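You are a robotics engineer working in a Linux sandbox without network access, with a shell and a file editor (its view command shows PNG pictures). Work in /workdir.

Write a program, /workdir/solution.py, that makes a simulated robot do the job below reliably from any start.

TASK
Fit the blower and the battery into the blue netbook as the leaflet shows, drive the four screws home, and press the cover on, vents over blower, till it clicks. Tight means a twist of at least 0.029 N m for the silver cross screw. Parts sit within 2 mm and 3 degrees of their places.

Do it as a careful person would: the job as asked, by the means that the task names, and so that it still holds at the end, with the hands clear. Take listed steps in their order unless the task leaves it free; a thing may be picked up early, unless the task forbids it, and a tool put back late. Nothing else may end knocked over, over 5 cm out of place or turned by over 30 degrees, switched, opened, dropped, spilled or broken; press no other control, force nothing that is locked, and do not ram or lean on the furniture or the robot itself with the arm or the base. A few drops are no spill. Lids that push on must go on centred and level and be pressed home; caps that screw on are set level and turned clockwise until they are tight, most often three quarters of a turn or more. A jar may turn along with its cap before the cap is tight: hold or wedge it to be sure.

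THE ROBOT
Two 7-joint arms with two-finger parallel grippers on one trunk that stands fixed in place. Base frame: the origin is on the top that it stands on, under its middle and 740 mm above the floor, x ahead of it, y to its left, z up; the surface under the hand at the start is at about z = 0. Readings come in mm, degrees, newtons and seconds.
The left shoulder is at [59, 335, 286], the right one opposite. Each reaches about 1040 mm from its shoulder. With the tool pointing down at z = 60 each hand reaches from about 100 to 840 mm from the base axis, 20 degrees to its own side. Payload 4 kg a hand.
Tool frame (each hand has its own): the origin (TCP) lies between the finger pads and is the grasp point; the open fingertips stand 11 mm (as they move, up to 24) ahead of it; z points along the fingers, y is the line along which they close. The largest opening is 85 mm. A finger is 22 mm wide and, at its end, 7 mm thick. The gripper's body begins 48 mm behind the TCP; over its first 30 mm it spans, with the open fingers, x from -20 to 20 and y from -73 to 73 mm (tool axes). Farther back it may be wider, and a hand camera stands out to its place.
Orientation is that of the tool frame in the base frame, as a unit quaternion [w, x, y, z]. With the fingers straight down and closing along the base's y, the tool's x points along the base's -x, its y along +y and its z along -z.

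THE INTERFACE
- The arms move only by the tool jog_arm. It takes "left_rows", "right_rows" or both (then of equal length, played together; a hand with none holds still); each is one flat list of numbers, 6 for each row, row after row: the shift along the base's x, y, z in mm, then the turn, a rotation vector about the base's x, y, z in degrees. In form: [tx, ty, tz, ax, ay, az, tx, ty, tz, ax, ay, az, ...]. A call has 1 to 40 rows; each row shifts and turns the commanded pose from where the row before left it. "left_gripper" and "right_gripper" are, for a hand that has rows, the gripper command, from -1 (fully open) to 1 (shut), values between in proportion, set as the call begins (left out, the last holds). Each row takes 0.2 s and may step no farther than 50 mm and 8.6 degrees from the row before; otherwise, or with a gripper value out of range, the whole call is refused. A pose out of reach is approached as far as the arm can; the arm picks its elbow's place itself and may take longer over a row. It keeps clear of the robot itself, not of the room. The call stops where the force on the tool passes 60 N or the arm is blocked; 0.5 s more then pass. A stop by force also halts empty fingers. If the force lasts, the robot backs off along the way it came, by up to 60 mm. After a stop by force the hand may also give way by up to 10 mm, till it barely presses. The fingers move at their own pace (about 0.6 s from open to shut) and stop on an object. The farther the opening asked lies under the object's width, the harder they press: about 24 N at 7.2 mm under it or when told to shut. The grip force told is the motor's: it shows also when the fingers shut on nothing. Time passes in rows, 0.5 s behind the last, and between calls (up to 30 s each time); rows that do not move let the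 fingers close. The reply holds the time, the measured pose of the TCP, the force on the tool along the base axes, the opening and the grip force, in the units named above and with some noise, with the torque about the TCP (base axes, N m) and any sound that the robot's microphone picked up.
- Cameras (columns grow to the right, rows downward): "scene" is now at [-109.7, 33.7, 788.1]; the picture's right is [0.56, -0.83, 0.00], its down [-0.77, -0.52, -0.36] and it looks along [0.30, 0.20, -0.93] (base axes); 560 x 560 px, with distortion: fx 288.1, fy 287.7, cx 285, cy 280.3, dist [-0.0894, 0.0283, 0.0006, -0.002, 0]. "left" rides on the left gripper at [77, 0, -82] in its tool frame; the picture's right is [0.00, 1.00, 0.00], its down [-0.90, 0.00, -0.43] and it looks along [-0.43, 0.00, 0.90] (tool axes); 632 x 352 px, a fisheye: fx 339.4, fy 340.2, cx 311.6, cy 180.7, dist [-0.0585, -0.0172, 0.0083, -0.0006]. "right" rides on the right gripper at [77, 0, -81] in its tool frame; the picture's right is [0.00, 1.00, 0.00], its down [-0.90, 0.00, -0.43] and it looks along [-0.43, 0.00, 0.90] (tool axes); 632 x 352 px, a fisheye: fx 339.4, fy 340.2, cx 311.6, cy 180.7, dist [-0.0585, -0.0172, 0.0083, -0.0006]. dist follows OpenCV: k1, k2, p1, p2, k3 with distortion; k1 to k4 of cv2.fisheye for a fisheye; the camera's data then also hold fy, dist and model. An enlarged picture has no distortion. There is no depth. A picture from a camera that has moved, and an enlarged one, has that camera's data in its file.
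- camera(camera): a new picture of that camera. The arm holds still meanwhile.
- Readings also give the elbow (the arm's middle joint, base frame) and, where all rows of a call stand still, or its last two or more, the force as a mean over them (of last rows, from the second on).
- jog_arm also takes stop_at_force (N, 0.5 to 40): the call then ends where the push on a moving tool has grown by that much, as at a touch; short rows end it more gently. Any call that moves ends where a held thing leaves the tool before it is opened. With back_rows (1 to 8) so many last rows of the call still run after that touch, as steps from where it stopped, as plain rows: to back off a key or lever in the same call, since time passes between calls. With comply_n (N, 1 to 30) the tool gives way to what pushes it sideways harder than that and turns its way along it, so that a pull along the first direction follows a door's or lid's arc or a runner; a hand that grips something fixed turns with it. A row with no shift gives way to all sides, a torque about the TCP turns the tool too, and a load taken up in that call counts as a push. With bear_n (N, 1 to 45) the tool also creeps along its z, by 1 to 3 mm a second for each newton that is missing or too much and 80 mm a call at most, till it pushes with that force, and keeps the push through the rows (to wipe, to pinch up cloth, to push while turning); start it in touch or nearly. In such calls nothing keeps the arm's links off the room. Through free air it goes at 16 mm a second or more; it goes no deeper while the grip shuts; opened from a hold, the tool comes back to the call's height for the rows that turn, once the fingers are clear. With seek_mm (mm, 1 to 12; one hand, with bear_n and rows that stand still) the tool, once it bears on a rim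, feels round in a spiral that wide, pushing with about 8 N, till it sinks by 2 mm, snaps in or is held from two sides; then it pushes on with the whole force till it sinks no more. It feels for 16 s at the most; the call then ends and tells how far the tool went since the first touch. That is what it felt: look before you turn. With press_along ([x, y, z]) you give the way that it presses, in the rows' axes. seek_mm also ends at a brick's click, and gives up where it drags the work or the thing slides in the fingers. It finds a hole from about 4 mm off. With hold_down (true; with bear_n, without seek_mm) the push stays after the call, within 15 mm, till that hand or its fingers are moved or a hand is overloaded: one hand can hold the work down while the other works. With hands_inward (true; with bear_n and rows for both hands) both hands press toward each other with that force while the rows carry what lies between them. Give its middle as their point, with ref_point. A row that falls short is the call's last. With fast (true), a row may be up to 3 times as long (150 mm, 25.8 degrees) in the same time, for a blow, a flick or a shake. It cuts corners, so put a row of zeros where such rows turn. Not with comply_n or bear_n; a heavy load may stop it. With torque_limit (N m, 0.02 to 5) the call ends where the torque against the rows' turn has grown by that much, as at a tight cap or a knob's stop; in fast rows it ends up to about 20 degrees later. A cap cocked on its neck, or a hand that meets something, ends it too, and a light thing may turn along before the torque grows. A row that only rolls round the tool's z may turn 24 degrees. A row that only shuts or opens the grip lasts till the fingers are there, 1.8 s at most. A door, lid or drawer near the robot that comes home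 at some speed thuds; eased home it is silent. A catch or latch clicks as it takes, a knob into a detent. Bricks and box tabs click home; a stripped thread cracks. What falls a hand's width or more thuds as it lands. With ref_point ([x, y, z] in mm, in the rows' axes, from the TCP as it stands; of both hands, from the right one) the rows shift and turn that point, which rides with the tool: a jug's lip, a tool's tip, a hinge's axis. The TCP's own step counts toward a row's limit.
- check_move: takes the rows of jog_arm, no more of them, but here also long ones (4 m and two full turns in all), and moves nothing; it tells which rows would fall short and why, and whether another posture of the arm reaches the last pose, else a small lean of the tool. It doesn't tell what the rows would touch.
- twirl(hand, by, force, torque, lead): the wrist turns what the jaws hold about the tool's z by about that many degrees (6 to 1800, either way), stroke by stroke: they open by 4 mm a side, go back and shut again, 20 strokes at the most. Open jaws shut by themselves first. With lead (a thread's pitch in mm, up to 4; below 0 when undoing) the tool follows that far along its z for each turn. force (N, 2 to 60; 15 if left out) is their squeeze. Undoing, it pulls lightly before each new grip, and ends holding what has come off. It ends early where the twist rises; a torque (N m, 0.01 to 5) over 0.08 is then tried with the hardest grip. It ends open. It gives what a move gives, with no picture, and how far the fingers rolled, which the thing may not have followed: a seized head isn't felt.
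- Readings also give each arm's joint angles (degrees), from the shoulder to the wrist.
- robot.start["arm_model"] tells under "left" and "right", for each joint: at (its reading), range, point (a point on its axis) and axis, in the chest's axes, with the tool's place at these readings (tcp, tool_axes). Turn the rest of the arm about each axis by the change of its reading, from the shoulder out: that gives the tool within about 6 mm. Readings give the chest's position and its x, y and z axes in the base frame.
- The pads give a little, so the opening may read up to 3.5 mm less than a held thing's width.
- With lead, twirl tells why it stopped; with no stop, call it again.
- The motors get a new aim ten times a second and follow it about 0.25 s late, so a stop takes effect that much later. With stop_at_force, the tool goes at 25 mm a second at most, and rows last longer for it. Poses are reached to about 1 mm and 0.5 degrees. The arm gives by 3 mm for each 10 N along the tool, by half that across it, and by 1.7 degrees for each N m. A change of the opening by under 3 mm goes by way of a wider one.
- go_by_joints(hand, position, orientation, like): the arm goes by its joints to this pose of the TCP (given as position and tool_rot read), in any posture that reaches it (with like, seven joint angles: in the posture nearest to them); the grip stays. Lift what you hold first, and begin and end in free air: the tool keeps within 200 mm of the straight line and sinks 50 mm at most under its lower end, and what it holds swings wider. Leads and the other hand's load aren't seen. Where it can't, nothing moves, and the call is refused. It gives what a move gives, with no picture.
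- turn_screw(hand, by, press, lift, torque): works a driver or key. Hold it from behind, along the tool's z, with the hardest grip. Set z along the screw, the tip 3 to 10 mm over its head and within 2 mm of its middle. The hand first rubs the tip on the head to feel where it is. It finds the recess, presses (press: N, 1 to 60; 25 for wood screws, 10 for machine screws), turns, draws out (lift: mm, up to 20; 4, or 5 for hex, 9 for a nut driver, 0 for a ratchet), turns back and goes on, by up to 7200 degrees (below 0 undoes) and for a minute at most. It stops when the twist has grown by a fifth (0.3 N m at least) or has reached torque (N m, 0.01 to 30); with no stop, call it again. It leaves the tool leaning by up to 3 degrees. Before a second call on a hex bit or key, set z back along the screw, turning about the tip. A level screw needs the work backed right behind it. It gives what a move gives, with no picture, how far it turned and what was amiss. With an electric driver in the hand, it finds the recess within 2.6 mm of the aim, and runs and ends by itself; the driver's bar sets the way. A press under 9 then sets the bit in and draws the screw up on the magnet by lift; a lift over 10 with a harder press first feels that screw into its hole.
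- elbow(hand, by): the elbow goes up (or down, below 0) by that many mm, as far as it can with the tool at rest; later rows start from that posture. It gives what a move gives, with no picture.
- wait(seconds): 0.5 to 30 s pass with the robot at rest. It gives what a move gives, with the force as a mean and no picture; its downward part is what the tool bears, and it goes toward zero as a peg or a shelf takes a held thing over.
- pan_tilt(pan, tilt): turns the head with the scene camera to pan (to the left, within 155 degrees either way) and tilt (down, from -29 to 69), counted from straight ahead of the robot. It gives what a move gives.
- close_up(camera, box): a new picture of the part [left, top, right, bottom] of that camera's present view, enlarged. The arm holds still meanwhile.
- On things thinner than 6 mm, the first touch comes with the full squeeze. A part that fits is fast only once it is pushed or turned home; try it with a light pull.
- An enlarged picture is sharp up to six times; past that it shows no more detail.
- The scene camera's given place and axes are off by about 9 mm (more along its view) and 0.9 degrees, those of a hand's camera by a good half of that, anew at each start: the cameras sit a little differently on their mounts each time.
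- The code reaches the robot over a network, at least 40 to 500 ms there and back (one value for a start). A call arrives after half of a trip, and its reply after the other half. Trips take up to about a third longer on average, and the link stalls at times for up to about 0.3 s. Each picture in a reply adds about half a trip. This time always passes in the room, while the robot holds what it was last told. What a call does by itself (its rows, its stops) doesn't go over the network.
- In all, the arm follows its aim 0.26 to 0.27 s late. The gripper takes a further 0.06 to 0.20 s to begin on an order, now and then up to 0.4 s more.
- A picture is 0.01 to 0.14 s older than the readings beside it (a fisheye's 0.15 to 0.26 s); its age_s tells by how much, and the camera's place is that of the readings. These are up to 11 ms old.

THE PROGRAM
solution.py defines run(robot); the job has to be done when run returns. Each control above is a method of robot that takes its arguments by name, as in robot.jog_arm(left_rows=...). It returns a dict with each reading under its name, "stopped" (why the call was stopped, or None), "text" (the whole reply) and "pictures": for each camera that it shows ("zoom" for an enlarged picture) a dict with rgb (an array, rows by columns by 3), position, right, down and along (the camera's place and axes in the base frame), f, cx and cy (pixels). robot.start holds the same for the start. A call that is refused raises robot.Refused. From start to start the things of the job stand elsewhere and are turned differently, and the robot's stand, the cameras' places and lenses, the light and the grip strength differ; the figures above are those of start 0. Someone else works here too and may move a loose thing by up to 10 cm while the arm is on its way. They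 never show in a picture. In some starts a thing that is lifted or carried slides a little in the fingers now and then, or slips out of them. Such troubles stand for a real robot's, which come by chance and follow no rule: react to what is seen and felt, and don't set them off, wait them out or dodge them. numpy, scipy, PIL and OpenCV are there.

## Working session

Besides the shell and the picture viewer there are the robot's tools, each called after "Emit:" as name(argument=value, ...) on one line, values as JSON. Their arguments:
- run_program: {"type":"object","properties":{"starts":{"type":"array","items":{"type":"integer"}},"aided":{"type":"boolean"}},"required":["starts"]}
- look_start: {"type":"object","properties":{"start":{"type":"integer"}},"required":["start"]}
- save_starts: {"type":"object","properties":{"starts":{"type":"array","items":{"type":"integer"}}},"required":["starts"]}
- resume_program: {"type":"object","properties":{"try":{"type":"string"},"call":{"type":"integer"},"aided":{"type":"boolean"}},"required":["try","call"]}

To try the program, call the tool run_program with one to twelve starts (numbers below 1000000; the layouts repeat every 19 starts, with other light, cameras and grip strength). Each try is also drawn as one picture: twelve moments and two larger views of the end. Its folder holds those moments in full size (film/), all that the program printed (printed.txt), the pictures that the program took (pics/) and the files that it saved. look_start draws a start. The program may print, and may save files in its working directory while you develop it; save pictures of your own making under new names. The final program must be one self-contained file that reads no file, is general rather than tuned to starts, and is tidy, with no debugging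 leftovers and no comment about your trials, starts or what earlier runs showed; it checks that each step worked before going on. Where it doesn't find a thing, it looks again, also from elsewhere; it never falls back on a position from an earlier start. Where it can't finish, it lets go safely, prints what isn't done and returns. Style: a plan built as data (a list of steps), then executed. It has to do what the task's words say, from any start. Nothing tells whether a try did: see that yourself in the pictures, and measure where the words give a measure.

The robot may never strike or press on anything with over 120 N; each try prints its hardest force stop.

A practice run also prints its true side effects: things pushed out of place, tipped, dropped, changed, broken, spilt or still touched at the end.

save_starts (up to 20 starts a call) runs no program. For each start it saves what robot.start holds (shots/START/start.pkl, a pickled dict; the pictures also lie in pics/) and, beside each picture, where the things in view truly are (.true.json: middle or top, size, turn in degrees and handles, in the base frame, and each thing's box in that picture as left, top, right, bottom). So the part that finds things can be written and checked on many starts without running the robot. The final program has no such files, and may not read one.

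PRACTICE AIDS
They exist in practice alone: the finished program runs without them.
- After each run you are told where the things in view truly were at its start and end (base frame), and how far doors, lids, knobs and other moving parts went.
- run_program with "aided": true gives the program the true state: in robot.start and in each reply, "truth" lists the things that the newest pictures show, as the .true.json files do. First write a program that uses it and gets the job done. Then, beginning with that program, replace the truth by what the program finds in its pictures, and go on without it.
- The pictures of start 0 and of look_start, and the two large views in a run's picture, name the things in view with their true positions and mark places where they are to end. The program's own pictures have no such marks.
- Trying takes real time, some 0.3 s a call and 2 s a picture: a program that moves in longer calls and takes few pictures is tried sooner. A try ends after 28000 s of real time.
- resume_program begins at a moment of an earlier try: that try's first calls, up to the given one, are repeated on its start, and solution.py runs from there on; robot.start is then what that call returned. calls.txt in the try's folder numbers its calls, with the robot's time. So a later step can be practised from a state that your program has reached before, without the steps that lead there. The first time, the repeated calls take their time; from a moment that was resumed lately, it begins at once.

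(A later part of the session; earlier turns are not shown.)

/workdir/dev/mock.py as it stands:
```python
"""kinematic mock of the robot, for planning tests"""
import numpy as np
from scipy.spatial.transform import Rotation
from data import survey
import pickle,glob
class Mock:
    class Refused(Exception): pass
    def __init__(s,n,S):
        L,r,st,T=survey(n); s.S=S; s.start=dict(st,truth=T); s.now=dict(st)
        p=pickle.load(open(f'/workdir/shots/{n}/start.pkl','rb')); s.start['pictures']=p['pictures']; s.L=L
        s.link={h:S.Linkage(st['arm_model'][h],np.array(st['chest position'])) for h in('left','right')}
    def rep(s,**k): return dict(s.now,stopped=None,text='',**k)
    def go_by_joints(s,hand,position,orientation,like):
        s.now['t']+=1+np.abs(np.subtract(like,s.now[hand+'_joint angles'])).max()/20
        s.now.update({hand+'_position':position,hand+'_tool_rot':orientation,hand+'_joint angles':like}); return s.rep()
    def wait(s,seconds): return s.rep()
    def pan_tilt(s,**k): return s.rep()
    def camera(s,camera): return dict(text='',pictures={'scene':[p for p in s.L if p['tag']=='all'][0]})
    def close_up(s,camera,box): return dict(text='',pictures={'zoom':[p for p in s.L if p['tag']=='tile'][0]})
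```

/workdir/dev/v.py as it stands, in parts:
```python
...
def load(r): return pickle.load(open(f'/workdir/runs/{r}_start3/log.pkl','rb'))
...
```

```bash
cd /workdir && cat src/e_*.py; cat dev/v.py dev/pv.py dev/m2.py dev/m3.py; ls runs | tail -8; ls runs/034*
```

```text
# ---------------------------------------------------------------- the robot's body

TRUNK = [box(flat(yaw=yaw), (-47, 47), (-28, 28), (0, 70)) for yaw in (0, 45, 90, 135)] + [
    box(flat(), (-70, 66), (-28, 28), (70, 112)),
    box(frame(turn=(0, -10.7, 0)), (-25, 25), (-25, 25), (100, 800)),
    box(flat(-150, 0, 830), (-90, 90), (-90, 90), (-90, 90))]
PARKED = (0, -25, 0, 45, 0, 60)
FINGER_BALLS = 10


def fingertips(opening):
    """How far the fingertips stand ahead of the TCP."""
    return np.sqrt(57.15 ** 2 - (opening / 2 - 5.4) ** 2) - 32.5


def hand_balls(opening):
    """Balls (x, y, z, radius) in tool axes that fill the hand, the fingers' ends first."""
    tip, y = fingertips(opening), opening / 2
    side = np.array([(-6, y + 3, tip - 5, 5), (6, y + 3, tip - 5, 5), (-4, y + 6, tip - 14, 7), (4, y + 6, tip - 14, 7),
                     (0, y + 7, tip - 26, 11), (0, y + 11, tip - 42, 16), (0, y + 13, tip - 62, 21),
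                     (0, y / 2 + 24, -62, 25), (50, 20, -155, 32)])
    middle = [(85, 0, -92, 27), (-40, 0, -92, 26)] + [(0, 0, z, 43) for z in range(-88, -300, -42)]
    return np.vstack([np.stack([side, side * (1, -1, 1, 1)], 1).reshape(-1, 4), middle])


def hand_outline(opening):
    """Corners of the blocks of the hand that its own camera sees."""
    tip, y = fingertips(opening), opening / 2
    side = [corners((-11.5, 11.5), (y - 0.3, y + 8), (tip - 40, tip + 0.7)),
            corners((-8, 8), (y, y + 17), (tip - 40, tip - 5)),
            corners((-20, 20), (y - 4, y + 30), (tip - 62, tip - 38)),
            np.vstack([corners((-20, 20), (y - 6, y + 34), (tip - 58,)), corners((-20, 20), (4, 75), (-60,))])]
    return side + [block * (1, -1, 1) for block in side] + [corners((-32, 30), (-70, 70), (-72, -50))]


def spin(angles, axis):
    return Rotation.from_rotvec(np.multiply.outer(angles, np.eye(3)[axis])).as_matrix()


class Linkage:
    """An arm as a chain of z and y joints. Postures are rows of seven joint angles."""

    def __init__(self, model, chest):
        points, axes = np.array(model["point"]) + chest, unit(np.array(model["axis"]))
        tcp, self.tool = np.array(model["tcp"]) + chest, np.array(model["tool_axes"]).T
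        for joint in reversed(range(7)):
            undo = Rotation.from_rotvec(-np.radians(model["at"][joint]) * axes[joint]).as_matrix()
            points[joint + 1:] = (points[joint + 1:] - points[joint]) @ undo.T + points[joint]
            axes[joint + 1:] = axes[joint + 1:] @ undo.T
            tcp, self.tool = undo @ (tcp - points[joint]) + points[joint], undo @ self.tool
        self.limits, self.signs = np.array(model["range"], float), np.sign(axes.sum(1))
        self.shoulder = np.r_[points[0, :2], points[1, 2]]
        self.upper, self.fore, self.hand = np.diff([*points[1::2, 2], tcp[2]])

    def forward(self, postures):
        """Elbows, wrists and tool poses."""
        angles = np.radians(np.atleast_2d(postures)) * self.signs
        turns = list(itertools.accumulate((spin(angles[:, j], 2 - j % 2) for j in range(7)), np.matmul))
        elbows = self.shoulder + self.upper * turns[1][..., 2]
        wrists = elbows + self.fore * turns[3][..., 2]
        poses = np.tile(np.eye(4), (len(angles), 1, 1))
        poses[:, :3, :3], poses[:, :3, 3] = turns[6] @ self.tool, wrists + self.hand * turns[6][..., 2]
        return elbows, wrists, poses

    def solve(self, poses, swivels):
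        """Elbow-up postures for these poses, with the third joint at `swivels`, and the degrees to spare."""
        poses = np.reshape(poses, (-1, 4, 4))
        x, y, z = (poses[:, :3, 3] - self.hand * poses[:, :3, 2] - self.shoulder).T
        cosine = (x * x + y * y + z * z - self.upper ** 2 - self.fore ** 2) / (2 * self.upper * self.fore)
        bend, swivel = np.arccos(np.clip(cosine, -1, 1)), np.radians(swivels) * self.signs[2] + 0 * x
        out, aside = self.fore * np.sin(bend) * np.array([np.cos(swivel), np.sin(swivel)])
        ahead = np.sqrt(np.maximum(x * x + y * y - aside ** 2, 0))
        first = [np.arctan2(y, x) - np.arctan2(aside, ahead),
                 np.arctan2(ahead, z) - np.arctan2(out, self.upper + self.fore * np.cos(bend)), swivel, bend]
        forearm = spin(first[0], 2) @ spin(first[1], 1) @ spin(swivel, 2) @ spin(bend, 1)
        rest = forearm.transpose(0, 2, 1) @ poses[:, :3, :3] @ self.tool.T
        way = np.where(rest[:, 0, 2] < 0, -1, 1)
        last = [np.arctan2(way * rest[:, 1, 2], way * rest[:, 0, 2]), way * np.arccos(np.clip(rest[:, 2, 2], -1, 1)),
                np.arctan2(way * rest[:, 2, 1], -way * rest[:, 2, 0])]
        postures = (np.degrees(np.stack(first + last, 1)) * self.signs + 180) % 360 - 180
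        spare = np.minimum(postures - self.limits[:, 0], self.limits[:, 1] - postures)
        spare[:, 3] = np.minimum(4 * spare[:, 3], postures[:, 3] - 8)
        return postures, np.where(ahead > 0, spare.min(1), -99)

    def allows(self, postures):
        return bool(np.all((postures >= self.limits[:, 0] - 1) & (postures <= self.limits[:, 1] + 1)))

    def raised(self, posture, height):
        """The posture with the tool lifted to `height`, and drawn in where the arm is too short for that."""
        _, (wrist,), (pose,) = self.forward(posture)
        lift = height - pose[2, 3]
        if lift < 5:
            return posture
        reach = wrist + (0, 0, lift) - self.shoulder
        most = np.sqrt(max((self.upper + self.fore - 12) ** 2 - reach[2] ** 2, 0))
        inward = reach[:2] * min(0, most / length(reach[:2]) - 1)
        (lifted,), (spare,) = self.solve(flat(*inward, lift) @ pose, posture[2])
        return lifted if spare > 0 and np.abs(lifted - posture).max() < 120 else posture

    def balls(self, postures, tool_balls):
        """Centres and radii of balls that fill the arm: five for the upper arm, five for the forearm, the rest."""
        elbows, wrists, poses = self.forward(postures)
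        shares = np.linspace(0.2, 1, 5)[:, None]
        return (np.concatenate([self.shoulder + shares * (elbows - self.shoulder)[:, None],
                                elbows[:, None] + shares * (wrists - elbows)[:, None],
                                tool_balls[:, :3] @ poses[:, :3, :3].transpose(0, 2, 1) + poses[:, None, :3, 3]], 1),
                np.r_[[52] * 5, [47] * 5, tool_balls[:, 3]])

    def post(self):
        """Centres and radii of balls that fill the arm's fixed part."""
        return np.linspace(self.shoulder * (1, 1, 0.05), self.shoulder, 8), np.full(8, 51.0)


def ball_gaps(centres, radii, others, other_radii):
    return (length(centres[:, :, None] - others) - radii[:, None] - other_radii).min((1, 2))

import sys,pickle,glob,numpy as np,cv2,time
from PIL import Image,ImageDraw
for f in sorted(glob.glob('/workdir/src/[a-y]_*.py')): exec(compile(open(f).read(),f,'exec'))
np.set_printoptions(precision=2,suppress=True,linewidth=170)
def qpose(p,q):
    T=np.eye(4); T[:3,:3]=Rotation.from_quat([q[1],q[2],q[3],q[0]]).as_matrix(); T[:3,3]=p; return T
MOUNT={'left':np.zeros(6),'right':np.zeros(6),'scene':np.zeros(6)}
def oldview(p):
    if p['cam']=='scene':
        c=np.eye(4); c[:3,3]=p['position']; return View(p,c,MOUNT['scene'])
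    T=qpose(p['tcp'],p['quat']); v=View(p,T@flat(77.2,0,-81.4),MOUNT[p['cam']]); v.tool=T; return v
def load(r): return pickle.load(open(f'/workdir/runs/{r}_start3/log.pkl','rb'))
def overlay(view,model,pose,size=None,reach=0.8,text=''):
    im=(255*(view.rgb/255)**0.7); im[view.clear==0]*=(1,0.6,0.6); k=2
    I=Image.fromarray(im.astype(np.uint8)).resize((im.shape[1]*k,)*2,Image.BICUBIC); d=ImageDraw.Draw(I)
    if model is not None:
      m=match_edges(model,pose,view,reach)
      for u,f,o in zip(view.pixels(apply(pose,m.points)),m.found,m.offsets):
        x,y=(u+0.5)*k; d.ellipse([x-2,y-2,x+2,y+2],fill=(0,255,0) if f and abs(o)<1 else (255,0,0))
    if size: I=I.resize((size,size),Image.LANCZOS)
    ImageDraw.Draw(I).text((3,3),text,fill=(255,255,0))
    return I
def sheet(ims,n,path='/tmp/a.png'):
    w,h=ims[0].size; W=Image.new('RGB',(w*n,h*((len(ims)+n-1)//n)))
    for k,I in enumerate(ims): W.paste(I,((k%n)*w,(k//n)*h))
    W.save(path)
def show(T): return np.r_[T[:3,3],yaw_of(T),tilt_of(T)]
def loadlog(run,mounts=None):
    L,C=pickle.load(open(glob.glob(f'/workdir/runs/{run}')[0]+'/log.pkl','rb')); V=[]
    for i,d in enumerate(L):
        v=View.__new__(View); v.__dict__.update(d); v.index=i
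        v.rgb=cv2.imdecode(np.frombuffer(d['rgb'],np.uint8),1).astype(np.float32); v.clear=cv2.imdecode(np.frombuffer(d['clear'],np.uint8),0)
        if mounts is not None: v.mount=mounts[d['cam']]
        V.append(v)
    return V,C
def truth_of(V,name):
    T=[]
    for v in V:
        for t in v.truth or []:
            if t['name']==name and not any(np.linalg.norm(np.subtract(t['centre'],u['centre']))<3 for u in T): T.append(t)
    return T
from v import *
# pv.py run size ncols idx...
V,C=loadlog(sys.argv[1]); size=int(sys.argv[2])
ims=[]
for i in sys.argv[4:]:
    v=V[int(i)]; I=overlay(v,None,None,size,text=f'{i} {v.tag}'); ims.append(I)
sheet(ims,int(sys.argv[3]))
from v import *
import types
S=types.SimpleNamespace(Linkage=Linkage)
from mock import Mock
from s2 import case
R=pickle.load(open('s2.pkl','rb'))
def bench(n):
    r=Mock(n,S); f=Fitter(r); V,mount,T=case(n); mount[:]=R[n]['mount']
    f.note(f.netbook,R[n]['blue netbook']); f.note(f.foot,R[n]['screwdriver foot']); f.note(f.cover,R[n]['blue netbook cover'])
    f.note(f.blower,f.netbook.pose@SEATS['blower'],SEATS['blower']);f.note(f.battery,f.netbook.pose@SEATS['battery'],SEATS['battery'])
    known=[b for t in f.things.values() for b in f.room.get(t.name,())]+[box(f.netbook.pose,(-165,165),(-115,115),(0,3))]+f.blower.blocks(R[n]['netbook blower'])+f.battery.blocks(R[n]['flat netbook battery']); s=surroundings(V,known); f.room['walls']=s['walls']; f.room['leaflets']=s['leaflets']
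    return f
if __name__=='__main__':
  for n in range(19):
    f=bench(n); grip=inverse(f.driver.holds[0][1][0]); del f.room['screwdriver']
    out='%2d %s '%(n,f.netbook.pose[:2,3].round())+str([int(box_corners(b)[:,0].min()) for b in f.room['leaflets']+f.room['walls'][:1]])
    for i in range(4):
        tip=f.hole(i,24)
        for h in f.hands.values():
            # vertical, gap for each yaw and swivel
            res=[]
            for sw in (0,):
                G=[]
                for yaw in range(0,360,15):
                    P=tip@flat(yaw=yaw)@inverse(grip); g=[]
                    for s in (-45,0,45):
                        q,sp=h.linkage.solve(P,s)
                        lim=np.minimum(q-h.linkage.limits[:,0],h.linkage.limits[:,1]-q)[0,:6].min()
                        g.append(h.clearance(q,21,alone=True)[0] if sp[0]>-90 and lim>0.5 and q[0,3]>9 else -99)
                    G.append(g)
                G=np.array(G); w=lambda a:max(np.roll(a,-k)[:13].min() for k in range(24))
                res='%s %3.0f/%3.0f/%3.0f'%(h.side[0],w(G[:,1]),w(G.min(1)),G[:,1].min())
            out+=' '+res
        out+=' |'
    print(out,flush=True)
from m2 import *
for n in map(int,sys.argv[1:]):
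    f=bench(n); grip=inverse(f.driver.holds[0][1][0]); del f.room['screwdriver']; out='%2d %s'%(n,f.netbook.pose[:2,3].round()); t=time.time()
    for i in range(4):
        for h in f.hands.values():
            s=f.driving_stance(h,i,grip)
            out+=' %s %3.0f(%s)'%(h.side[0],max(s.score,-99),'-' if s.posture is None else round(tilt_of(s.pose@grip)))
        out+=' |'
    print(out,round(time.time()-t),flush=True)
029_start0
029_start4
029_start7
030_start0
031_start0
032_start0
033_start0
034_start0
calls.txt
film
film.png
log.pkl
pics
printed.txt
solution.py
states.pkl
trace.txt
```

```bash
cd /workdir && cat runs/034_start0/trace.txt | cut -c1-230 | sed -n 1,140p; cat runs/034_start0/printed.txt | tail -30
```

```text
[0 p0 t0] STEP 7 drive the screw in hole 1 home
[0 p0 t0]   best_grasp screwdriver -> Grasp(right [0.0, 0.0, 106.0, -90.0, 0.0] [36.0, 41.0, 0.0, 85.0, -0.0, 54.0, 54.0] -4)
[0 p0 t0]   driving_stance right 0 -> Stance([225.2, 307.5, 128.0, -75.0, 0.0] [75.0, 57.0, 0.0, 47.0, -0.0, 76.0, 30.0] 36)
[0 p0 t0]   best_grasp screwdriver -> Grasp(left [0.0, 0.0, 106.0, -90.0, 0.0] [39.0, 43.0, 0.0, 80.0, 0.0, 57.0, -129.0] -14)
[0 p0 t0]   driving_stance left 0 -> Stance(None)
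[0 p0 t0]   best_grasp screwdriver -> Grasp(right [0.0, 0.0, 106.0, -90.0, 0.0] [36.0, 41.0, 0.0, 85.0, -0.0, 54.0, 54.0] -4)
[0 p0 t0]   use right -> right
[3 p1 t641]   search FOOT [p0] -> Fit([487.6, -16.0, 0.0, 1.6, 0.0] 0.89 0.85)
[3 p1 t641]   best_grasp screwdriver -> Grasp(right [0.0, 0.0, 106.0, -90.0, 0.0] [36.0, 41.0, 0.0, 85.0, -0.0, 54.0, 54.0] 4)
[4 p1 t644]   jog {'right_gripper': 0.16666666666666674} [450.3, 21.1, 152.7, 134.9, 172.9] j3,7 [-1.0, 84.0] open 35.3 [0.4, -0.9, 0.1] [0.0, 0.02, 0.02] 
[9 p2 t651]   fit_lying FOOT [p0 p1] -> Fit([487.8, -16.1, 0.0, 4.7, 0.0] 0.86 1.00)
[9 p2 t651]   measure FOOT [p1] -> Fit([487.8, -16.1, 0.0, 4.7, 0.0] 0.77 1.00)
[12 p2 t660]   jog {'right_gripper': 1.0} [488.2, -16.0, 111.3, 90.0, 179.8] j3,7 [-1.0, 53.0] open 22.4 [-0.6, 0.1, 1.1] [0.01, 0.02, 0.02] 
[13 p2 t661]   jog {'right_gripper': 0.16666666666666674} [488.1, -16.1, 111.3, 90.0, 179.8] j3,7 [-1.0, 53.0] open 35.3 [-0.1, 0.1, 0.6] [-0.03, 0.0, -0.03] 
[16 p2 t665]   jog {'right_gripper': 1.0} [488.0, -16.1, 111.4, 79.0, 179.7] j3,7 [0.0, 43.0] open 22.7 [-0.3, 0.8, 0.0] [0.03, 0.01, 0.0] 
[17 p2 t667]   jog {'right_gripper': 0.16666666666666674} [488.0, -16.1, 111.4, 79.0, 179.7] j3,7 [0.0, 43.0] open 35.5 [-0.6, 0.3, -0.8] [0.02, -0.01, 0.01] 
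[20 p2 t672]   jog {'right_gripper': 1.0} [488.1, -16.1, 111.4, 63.1, 179.8] j3,7 [-0.0, 27.0] open 21.7 [-0.4, 0.4, 0.9] [0.03, 0.0, 0.0] 
[21 p2 t673]   jog {'right_gripper': 0.16666666666666674} [488.1, -16.1, 111.3, 63.1, 179.8] j3,7 [-0.0, 27.0] open 35.7 [0.6, 0.1, 0.3] [-0.03, -0.01, 0.01] 
[23 p2 t676]   jog {'right_gripper': 1.0} [488.6, -15.8, 111.2, 58.8, 179.8] j3,7 [-1.0, 22.0] open 21.2 [-1.0, 0.8, 0.8] [0.03, 0.02, 0.03] 
[23 p2 t676]   hold screwdriver [-0.3, -0.0, 105.2, 58.8, 179.8] -> None
[24 p2 t678]   take screwdriver -> True
[24 p2 t678]   driving_stance right 0 -> Stance([225.2, 308.2, 127.2, -76.2, 0.2] [75.0, 58.0, 0.0, 46.0, -0.0, 76.0, 28.0] 36)
[28 p3 t684]   measure DRIVER [p2] -> Fit([226.3, 306.6, 43.7, 45.0, 0.7] 0.89 0.55)
[28 p3 t684]   hold screwdriver [-0.7, 0.4, 105.2, 58.8, 179.7] -> None
[29 p4 t684]   measure NETBOOK [p3] -> Fit([285.6, 201.3, 0.0, -90.1, 0.0] 0.96 0.31)
[34 p4 t696]   feel [280.8, 284.8, 10.0, 45.0, 0.0] 10 -> -0.00
[34 p4 t696]   hold screwdriver [-0.7, 0.4, 105.2, 58.8, 179.7] -> None
[37 p5 t699]   measure DRIVER [p4] -> Fit([281.2, 285.1, 41.8, 45.1, 0.1] 0.89 0.55)
[37 p5 t699]   hold screwdriver [-0.7, 0.3, 105.2, 58.8, 179.8] -> None
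[40 p6 t703]   measure DRIVER [p5] -> Fit([226.3, 309.0, 40.0, 45.1, 0.1] 0.89 0.55)
[40 p6 t703]   hold screwdriver [-0.6, 0.3, 105.2, 58.8, 179.8] -> None
[40 p6 t703]   screw_heads [p5] [225.6, 308.5, 27.0] -> [Head([225.7, 309.1, 15.0] 0.84 0.16)]
[42 p6 t711]   jog {'bear_n': 6, 'torque_limit': 0.07} [225.7, 309.0, 23.4, -135.0, 0.4] j3,7 [31.0, -139.0] open 21.2 [0.1, -1.2, 6.7] [-0.17, 0.12, -0.01] 
[46 p7 t720]   measure DRIVER [p6] -> Fit([226.8, 309.6, 39.8, 44.7, 0.4] 0.89 0.55)
[46 p7 t720]   hold screwdriver [-0.5, 0.6, 105.2, 58.8, 179.6] -> None
[46 p7 t720]   screw_heads [p6] [225.7, 309.1, 26.4] -> [Head([225.5, 308.5, 14.4] 0.84 0.23)]
[48 p7 t728]   jog {'bear_n': 6, 'torque_limit': 0.07} [225.6, 308.2, 23.0, -135.0, 0.2] j3,7 [29.0, -140.0] open 21.2 [-1.3, -2.0, 4.4] [-0.21, 0.11, 0.02] 
[52 p8 t737]   measure DRIVER [p7] -> Fit([226.1, 307.5, 39.0, 45.0, 0.3] 0.87 0.55)
[52 p8 t737]   hold screwdriver [-0.9, 1.2, 105.2, 58.8, 179.4] -> None
[52 p8 t737]   screw_heads [p7] [225.5, 308.5, 26.0] -> [Head([225.9, 308.8, 14.0] 0.86 0.25)]
[54 p8 t745]   jog {'bear_n': 6, 'torque_limit': 0.07} [224.7, 308.1, 22.5, -134.7, 0.6] j3,7 [26.0, -141.0] open 21.2 [-1.2, -1.4, 5.5] [-0.26, 0.09, 0.0] 
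[58 p9 t753]   measure DRIVER [p8] -> Fit([226.3, 309.1, 38.5, 44.8, 0.2] 0.87 0.55)
[58 p9 t753]   hold screwdriver [-1.0, 1.2, 105.2, 58.8, 179.4] -> None
[58 p9 t753]   screw_heads [p8] [225.9, 308.8, 25.5] -> [Head([225.9, 308.8, 13.5] 0.86 0.21)]
[60 p9 t762]   jog {'bear_n': 6, 'torque_limit': 0.07} [225.0, 308.3, 22.0, -135.0, 0.5] j3,7 [25.0, -142.0] open 21.2 [-1.7, -0.8, 3.9] [-0.2, 0.14, 0.01] 
[64 p10 t770]   measure DRIVER [p9] -> Fit([225.0, 309.3, 37.9, 44.7, 0.7] 0.87 0.55)
[64 p10 t770]   hold screwdriver [-1.2, 1.1, 105.2, 58.8, 179.4] -> None
[64 p10 t770]   screw_heads [p9] [225.9, 308.8, 25.0] -> [Head([226.0, 308.8, 13.0] 0.83 0.29)]
[66 p10 t778]   jog {'bear_n': 6, 'torque_limit': 0.07} [225.0, 307.9, 21.7, -134.9, 0.1] j3,7 [24.0, -142.0] open 21.2 [-1.1, -1.6, 5.2] [-0.21, 0.15, 0.02] 
[70 p11 t787]   measure DRIVER [p10] -> Fit([224.6, 306.9, 36.9, 45.0, 0.7] 0.87 0.55)
[70 p11 t787]   hold screwdriver [-1.4, 0.9, 105.2, 58.8, 179.4] -> None
[70 p11 t787]   screw_heads [p10] [226.0, 308.8, 24.7] -> [Head([225.9, 308.9, 12.7] 0.86 0.32)]
[72 p11 t795]   jog {'bear_n': 6, 'torque_limit': 0.07} [224.9, 308.3, 21.4, -134.9, 0.8] j3,7 [23.0, -142.0] open 21.2 [0.2, -1.8, 5.7] [-0.13, 0.05, -0.01] 
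[76 p12 t804]   measure DRIVER [p11] -> Fit([225.9, 309.2, 37.5, 45.2, 0.7] 0.87 0.55)
[76 p12 t804]   hold screwdriver [-1.1, 0.8, 105.2, 58.8, 179.5] -> None
[76 p12 t804]   screw_heads [p11] [225.9, 308.9, 24.4] -> [Head([226.0, 309.0, 12.4] 0.86 0.33)]
[78 p12 t812]   jog {'bear_n': 6, 'torque_limit': 0.07} [225.6, 308.5, 21.2, -134.7, 0.1] j3,7 [23.0, -142.0] open 21.2 [-1.7, -2.4, 4.2] [-0.18, 0.06, 0.02] 
[82 p13 t820]   measure DRIVER [p12] -> Fit([226.6, 308.7, 36.8, 44.8, 0.7] 0.87 0.55)
[82 p13 t820]   hold screwdriver [-1.5, 0.9, 105.2, 58.8, 179.3] -> None
[82 p13 t820]   screw_heads [p12] [226.0, 309.0, 24.2] -> [Head([225.8, 309.0, 12.2] 0.86 0.20)]
[84 p13 t829]   jog {'bear_n': 6, 'torque_limit': 0.07} [225.1, 308.9, 20.6, -135.0, 0.1] j3,7 [23.0, -143.0] open 21.2 [-1.6, -1.1, 4.5] [-0.13, 0.08, -0.02] 
[88 p14 t837]   measure DRIVER [p13] -> Fit([225.5, 309.0, 36.8, 44.8, 0.3] 0.87 0.55)
[88 p14 t837]   hold screwdriver [-1.3, 0.7, 105.2, 58.8, 179.4] -> None
[88 p14 t837]   screw_heads [p13] [225.8, 309.0, 23.6] -> [Head([226.1, 309.1, 11.6] 0.86 0.19)]
[90 p14 t846]   jog {'bear_n': 6, 'torque_limit': 0.07} [225.5, 308.9, 20.2, -134.9, 0.3] j3,7 [22.0, -143.0] open 21.2 [-1.7, -2.4, 4.6] [-0.32, 0.14, -0.01] 
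[94 p15 t854]   measure DRIVER [p14] -> Fit([226.2, 309.5, 36.6, 44.8, 0.3] 0.87 0.55)
[94 p15 t854]   hold screwdriver [-1.3, 0.8, 105.2, 58.8, 179.5] -> None
[94 p15 t854]   screw_heads [p14] [226.1, 309.1, 23.2] -> [Head([226.0, 309.2, 11.2] 0.86 0.22)]
[96 p15 t863]   jog {'bear_n': 6, 'torque_limit': 0.07} [225.6, 308.6, 19.6, -134.9, 0.3] j3,7 [22.0, -143.0] open 21.2 [-1.1, -2.1, 4.8] [-0.24, 0.14, -0.02] 
[100 p16 t872]   measure DRIVER [p15] -> Fit([226.3, 308.2, 36.2, 44.8, 0.3] 0.87 0.55)
[100 p16 t872]   hold screwdriver [-1.6, 1.0, 105.2, 58.8, 179.3] -> None
[100 p16 t872]   screw_heads [p15] [226.0, 309.2, 22.6] -> [Head([226.2, 308.9, 10.6] 0.87 0.28)]
[102 p16 t880]   jog {'bear_n': 6, 'torque_limit': 0.07} [225.3, 308.8, 19.6, -134.9, 0.4] j3,7 [22.0, -143.0] open 21.2 [-0.6, -3.4, 5.7] [-0.24, 0.06, 0.0] 
[106 p17 t889]   measure DRIVER [p16] -> Fit([224.7, 308.2, 36.4, 44.8, 0.5] 0.87 0.55)
[106 p17 t889]   hold screwdriver [-1.4, 0.8, 105.2, 58.8, 179.4] -> None
[106 p17 t889]   screw_heads [p16] [226.2, 308.9, 22.6] -> [Head([226.1, 309.6, 10.6] 0.88 0.29)]
[108 p17 t897]   jog {'bear_n': 6, 'torque_limit': 0.07} [225.8, 308.7, 19.1, -134.9, 0.6] j3,7 [22.0, -143.0] open 21.2 [-0.6, -1.8, 6.4] [-0.21, 0.08, -0.01] 
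[112 p18 t906]   measure DRIVER [p17] -> Fit([225.2, 308.8, 35.6, 44.8, 0.4] 0.87 0.55)
[112 p18 t906]   hold screwdriver [-1.3, 0.9, 105.2, 58.8, 179.4] -> None
[112 p18 t906]   screw_heads [p17] [226.1, 309.6, 22.1] -> [Head([226.2, 309.6, 10.1] 0.88 0.32)]
[114 p18 t912]   jog {'bear_n': 6, 'torque_limit': 0.07} [226.3, 308.7, 18.9, -20.3, 0.5] j3,7 [-0.0, -37.0] open 21.2 [0.4, -0.3, 1.4] [0.03, 0.0, 0.02] stopped in row 12 (right hand): the torque grew by the amount asked; the com
[120 p18 t921]   twist -> 0.01
[127 p18 t931]   twist -> 0.02
[134 p18 t941]   twist -> 0.04
[139 p19 t949]   measure DRIVER [p18] -> Fit([225.3, 307.7, 36.1, 45.2, 0.8] 0.87 0.55)
[139 p19 t949]   hold screwdriver [-1.4, 0.9, 105.2, 58.8, 179.4] -> None
[139 p19 t949]   screw_heads [p18] [226.2, 309.6, 22.0] -> [Head([226.5, 309.9, 10.0] 0.87 0.21)]
[141 p19 t953]   jog {'bear_n': 6, 'torque_limit': 0.07} [226.7, 310.0, 19.6, 42.6, 0.4] j3,7 [-13.0, 21.0] open 21.2 [-1.0, -0.4, 0.6] [0.03, -0.03, 0.0] stopped in row 5 (right hand): the torque grew by the amount asked; the com
[147 p19 t962]   twist -> -0.02
[154 p19 t973]   twist -> -0.01
[161 p19 t983]   twist -> -0.01
[166 p20 t990]   measure DRIVER [p19] -> Fit([226.6, 309.7, 35.6, 44.8, 0.3] 0.87 0.55)
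[166 p20 t990]   hold screwdriver [-1.1, 1.0, 105.2, 58.8, 179.5] -> None
[166 p20 t990]   screw_heads [p19] [226.5, 309.9, 22.0] -> [Head([226.8, 309.6, 10.0] 0.87 0.36)]
[169 p20 t995]   jog {'bear_n': 6, 'torque_limit': 0.07} [227.2, 309.6, 19.7, 42.5, 0.1] j3,7 [-13.0, 21.0] open 21.2 [-0.3, 0.8, 0.6] [0.02, 0.01, 0.02] stopped in row 5 (right hand): the torque grew by the amount asked; the comm
[175 p20 t1004]   twist -> -0.00
[182 p20 t1014]   twist -> 0.00
[189 p20 t1024]   twist -> 0.01
[194 p21 t1031]   measure DRIVER [p20] -> Fit([225.8, 307.7, 35.1, 44.7, 0.3] 0.87 0.55)
[194 p21 t1031]   hold screwdriver [-1.9, 0.8, 105.2, 58.8, 179.2] -> None
[194 p21 t1031]   screw_heads [p20] [226.8, 309.6, 22.0] -> [Head([226.3, 309.3, 10.0] 0.88 0.24)]
[196 p21 t1035]   jog {'bear_n': 6, 'torque_limit': 0.07} [226.7, 309.0, 19.6, 42.0, 0.2] j3,7 [-13.0, 21.0] open 21.2 [-0.9, -0.3, 0.5] [-0.02, 0.01, 0.02] stopped in row 5 (right hand): the torque grew by the amount asked; the c
[202 p21 t1044]   twist -> -0.01
[209 p21 t1054]   twist -> 0.00
[216 p21 t1064]   twist -> -0.01
[221 p22 t1070]   measure DRIVER [p21] -> Fit([226.4, 308.8, 35.0, 44.8, 0.1] 0.87 0.55)
[221 p22 t1070]   hold screwdriver [-1.6, 0.7, 105.2, 58.8, 179.4] -> None
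[221 p22 t1070]   screw_heads [p21] [226.3, 309.3, 22.0] -> [Head([226.5, 309.5, 10.0] 0.88 0.25)]
[223 p22 t1074]   jog {'bear_n': 6, 'torque_limit': 0.07} [226.3, 309.1, 19.6, 41.7, 0.2] j3,7 [-13.0, 21.0] open 21.2 [0.0, 0.6, 0.0] [0.03, 0.07, -0.05] stopped in row 5 (right hand): the torque grew by the amount asked; the com
[229 p22 t1083]   twist -> -0.02
[236 p22 t1093]   twist -> 0.00
[243 p22 t1104]   twist -> 0.00
[248 p23 t1110]   measure DRIVER [p22] -> Fit([227.6, 309.0, 36.3, 44.8, 0.3] 0.87 0.55)
[248 p23 t1110]   hold screwdriver [-1.9, 0.5, 105.2, 58.8, 179.2] -> None
[248 p23 t1110]   screw_heads [p22] [226.5, 309.5, 22.0] -> [Head([226.4, 309.5, 10.0] 0.87 0.21)]
[250 p23 t1116]   jog {'bear_n': 6, 'torque_limit': 0.07} [227.2, 309.1, 18.7, -45.3, 0.3] j3,7 [5.0, -60.0] open 21.2 [-0.1, 0.7, 0.7] [-0.01, 0.02, 0.01] stopped in row 16 (right hand): the torque grew by the amount asked; the c
[256 p23 t1125]   twist -> 0.00
[263 p23 t1136]   twist -> 0.04
[270 p23 t1146]   twist -> 0.05
[275 p24 t1154]   measure DRIVER [p23] -> Fit([227.4, 307.4, 35.7, 45.3, 0.9] 0.87 0.55)
[275 p24 t1154]   hold screwdriver [-3.3, 0.6, 105.1, 58.8, 178.4] -> None
[275 p24 t1154]   screw_heads [p23] [226.4, 309.5, 22.0] -> [Head([227.8, 310.4, 10.0] 0.86 0.26)]
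[277 p24 t1159]   jog {'bear_n': 6, 'torque_limit': 0.07} [227.9, 310.4, 18.7, 18.6, 0.4] j3,7 [-8.0, -1.0] open 21.2 [0.2, 0.5, 0.7] [-0.02, 0.04, 0.01] stopped in row 8 (right hand): the torque grew by the amount asked; the comm
[283 p24 t1168]   twist -> 0.00
[290 p24 t1178]   twist -> 0.09
[292 p24 t1181] STEP 8 drive the screw in hole 2 home
[292 p24 t1181]   best_grasp screwdriver -> Grasp(right [0.0, 0.0, 106.0, 180.0, 0.0] [36.0, 41.0, 0.0, 85.0, 0.0, 54.0, -36.0] 36)
[292 p24 t1181]   driving_stance right 1 -> Stance([268.6, 261.4, 128.0, -90.0, 0.0] [71.0, 52.0, 0.0, 58.0, -0.0, 70.0, 19.0] 36)
[292 p24 t1181]   best_grasp screwdriver -> Grasp(left [0.0, 0.0, 106.0, -90.0, 0.0] [39.0, 43.0, 0.0, 80.0, 0.0, 57.0, -129.0] 26)
[292 p24 t1181]   driving_stance left 1 -> Stance([268.6, 261.4, 128.0, -135.0, 0.0] [18.0, 7.0, 0.0, 141.0, 0.0, 32.0, -63.0] 35)
[292 p24 t1181]   driving_stance right 1 -> Stance([268.5, 261.8, 127.2, -91.2, 1.6] [70.0, 51.0, 0.0, 60.0, -1.0, 67.0, 19.0] 36)
[297 p25 t1190]   measure DRIVER [p24] -> Fit([268.7, 261.2, 44.0, 29.7, 0.3] 0.87 0.55)
[297 p25 t1190]   hold screwdriver [-3.6, 0.4, 105.1, 58.8, 178.2] -> None
[298 p26 t1190]   measure NETBOOK [p25] -> Fit([287.4, 203.6, 0.0, -91.0, 0.0] 0.92 0.47)
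[302 p26 t1201]   feel [283.2, 250.4, 10.0, 30.0, 0.0] 10 -> -0.60
[302 p26 t1201]   hold screwdriver [-3.6, 0.4, 104.5, 58.8, 178.2] -> None
[305 p27 t1204]   measure DRIVER [p26] -> Fit([283.7, 252.1, 42.1, 29.7, 0.4] 0.87 0.55)
[305 p27 t1204]   hold screwdriver [-3.1, 0.7, 104.6, 58.8, 178.5] -> None
[308 p28 t1208]   measure DRIVER [p27] -> Fit([271.3, 263.6, 40.3, 30.2, 0.2] 0.87 0.55)
[308 p28 t1208]   hold screwdriver [-3.5, 0.5, 104.5, 58.8, 178.2] -> None
```

```bash
cd /workdir && python3 - <<'E'
import pickle
L,C=pickle.load(open('runs/034_start0/log.pkl','rb'))
for i in (113,114,140,141,291,292):
    c=C[i]; print(i,c[0],{k:(v if not hasattr(v,'shape') else v.shape) for k,v in c[1].items()}); print(c[2]['stopped']); 
print(C[113][2]['text'])
import glob,json
print(json.dumps(json.load(open(sorted(glob.glob('shots/3/pics/*scene*.true.json'))[0])))[:2500])
E
grep -l "left the tool" runs/*/printed.txt runs/*/calls.txt runs/*/trace.txt 2>/dev/null; ls runs; head -5 runs/034_start0/calls.txt | cut -c1-200
```

```text
113 jog_arm {'right_rows': (25, 6), 'ref_point': (3,), 'bear_n': 6, 'torque_limit': 0.07}
stopped in row 12 (right hand): the torque grew by the amount asked; the commanded pose is now the measured one
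114 wait {'seconds': 0.5}
None
140 jog_arm {'right_rows': (25, 6), 'ref_point': (3,), 'bear_n': 6, 'torque_limit': 0.07}
stopped in row 5 (right hand): the torque grew by the amount asked; the commanded pose is now the measured one
141 wait {'seconds': 0.5}
None
291 go_by_joints {'hand': 'right', 'position': (3,), 'orientation': (4,), 'like': (7,)}
None
292 go_by_joints {'hand': 'right', 'position': (3,), 'orientation': (4,), 'like': (7,)}
None
t: 912.0
left_position: [294.6, 330.2, 1015.9]
left_tool_rot: [0.751, 0.123, 0.632, 0.145]
left_contact_force: [0.1, -0.3, 0.6]
left_torque: [-0.02, 0.01, -0.01]
left_opening: 85.2
left_gripper_force: 0.0
left_joint angles: [-1.8, -24.9, 1.1, 44.8, -3.3, 60.4, -156.4]
left_elbow: [-119.4, 331.8, 664.9]
right_position: [226.8, 310.0, 124.1]
right_tool_rot: [-0.001, 0.944, 0.33, 0.0]
right_contact_force: [0.4, -0.3, 1.4]
right_torque: [0.03, 0.0, 0.02]
right_opening: 21.2
right_gripper_force: 24.1
right_joint angles: [75.1, 57.8, -0.4, 46.2, 0.3, 75.9, -36.8]
right_elbow: [155.5, 12.2, 508.0]
right joints allow a turn about the tool's z of: [150.0, -230.0]
chest position: [0.1, 0.1, 285.8]
chest axes: [[1.0, 0.0, 0.0], [0.0, 1.0, 0.0], [0.0, 0.0, 1.0]]
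head pan, tilt: [0.1, 68.8]
stopped in row 12 (right hand): the torque grew by the amount asked; the commanded pose is now the measured one
{"time_s": 0.0, "things": [{"name": "netbook blower", "centre": [315.0, -371.0, 4.0], "size": [72.0, 56.0, 8.0], "yaw": 19.0, "tilt": 0, "foot_top_z": [0.0, 8.0], "box": [439, 264, 464, 287]}, {"name": "flat netbook battery", "centre": [242.0, -154.0, 17.0], "size": [228.0, 66.0, 10.0], "yaw": -2.0, "tilt": 0, "foot_top_z": [12.0, 22.0], "box": [358, 247, 390, 328]}, {"name": "silver cross screw", "centre": [78.0, -205.0, 6.0], "size": [7.0, 7.0, 12.0], "yaw": -175.0, "tilt": 0, "foot_top_z": [0.0, 12.0]}, {"name": "silver cross screw", "centre": [100.0, -46.0, 6.0], "size": [7.0, 7.0, 12.0], "yaw": 157.0, "tilt": 0, "foot_top_z": [0.0, 12.0]}, {"name": "silver cross screw", "centre": [206.0, -261.0, 6.0], "size": [7.0, 7.0, 12.0], "yaw": 149.0, "tilt": 0, "foot_top_z": [0.0, 12.0]}, {"name": "blue netbook cover", "centre": [371.0, 415.0, 23.0], "size": [280.0, 190.0, 14.0], "yaw": 71.0, "tilt": 0, "foot_top_z": [16.0, 30.0], "box": [128, 169, 239, 256]}, {"name": "leaflet", "centre": [521.0, 10.0, 133.0], "size": [420.0, 193.0, 265.0], "yaw": -80.0, "tilt": 0, "foot_top_z": [0.0, 265.0], "box": [249, 105, 427, 223]}, {"name": "green cross screwdriver", "centre": [322.0, -265.0, 70.0], "size": [21.0, 21.0, 128.0], "yaw": -113.0, "tilt": 1, "foot_top_z": [6.0, 134.0], "box": [417, 240, 439, 264]}, {"name": "screwdriver foot", "centre": [322.0, -265.0, 20.0], "size": [60.0, 60.0, 39.0], "yaw": -113.0, "tilt": 0, "foot_top_z": [0.0, 39.0], "box": [403, 257, 425, 278]}, {"name": "blue netbook", "centre": [235.0, 50.0, 13.0], "size": [280.0, 190.0, 22.0], "yaw": -90.0, "tilt": 0, "foot_top_z": [2.0, 24.0], "box": [237, 234, 353, 318]}, {"name":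 "leaflet", "centre": [429.0, -650.0, 133.0], "size": [420.0, 193.0, 265.0], "yaw": -90.0, "tilt": 0, "foot_top_z": [0.0, 265.0], "box": [471, 166, 572, 292]}, {"name": "screw rail", "centre": [150.0, -285.0, 9.0], "size": [116.0, 40.0, 18.0], "yaw": -90.0, "tilt": 0, "foot_top_z": [0.0, 18.0], "box": [396, 317, 443, 340]}, {"name": "new case fan", "centre": [170.0, -450.0, 5.0], "size": [50.0, 50.0, 10.0], "yaw": -90.0, "tilt": 0, "foot_top_z": [0.0, 10.0], "box": [471, 321, 486, 330]}, {"name": "mini computer lid", "centre": [215.0, -620.0, 63.0], "size": [150.0, 150.0, 21.0], "yaw": -90.0, "tilt": 0, "foot_top_z": [52.0, 73.0], "box": [527, 288, 572, 345]}]}
runs/008_start3/printed.txt
runs/016_start3/printed.txt
002_start3
003_start3
004_start3
005_start3
006_start3
007_start3
008_start3
009_start3
010_start3
011_start3
012_start3
013_start3
014_start3
015_start3
016_start3
017_start3
018_start3
019_start3
020_start3
021_start3
022_start3
023_start0
023_start13
023_start4
023_start6
024_start1
024_start10
024_start11
024_start12
024_start14
024_start15
024_start2
024_start3
024_start5
024_start7
024_start8
024_start9
025_start16
025_start17
025_start18
026_start11
026_start31
027_start19
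027_start20
027_start21
027_start22
027_start23
027_start24
027_start25
027_start26
027_start27
027_start28
028_start28
028_start29
028_start30
028_start32
028_start33
028_start34
028_start35
028_start36
028_start37
028_start50
029_start0
029_start4
029_start7
030_start0
031_start0
032_start0
033_start0
034_start0
1 1.6 s go_by_joints
2 3.4 s go_by_joints
3 6.5 s go_by_joints
4 9.1 s go_by_joints
5 12.3 s go_by_joints
```

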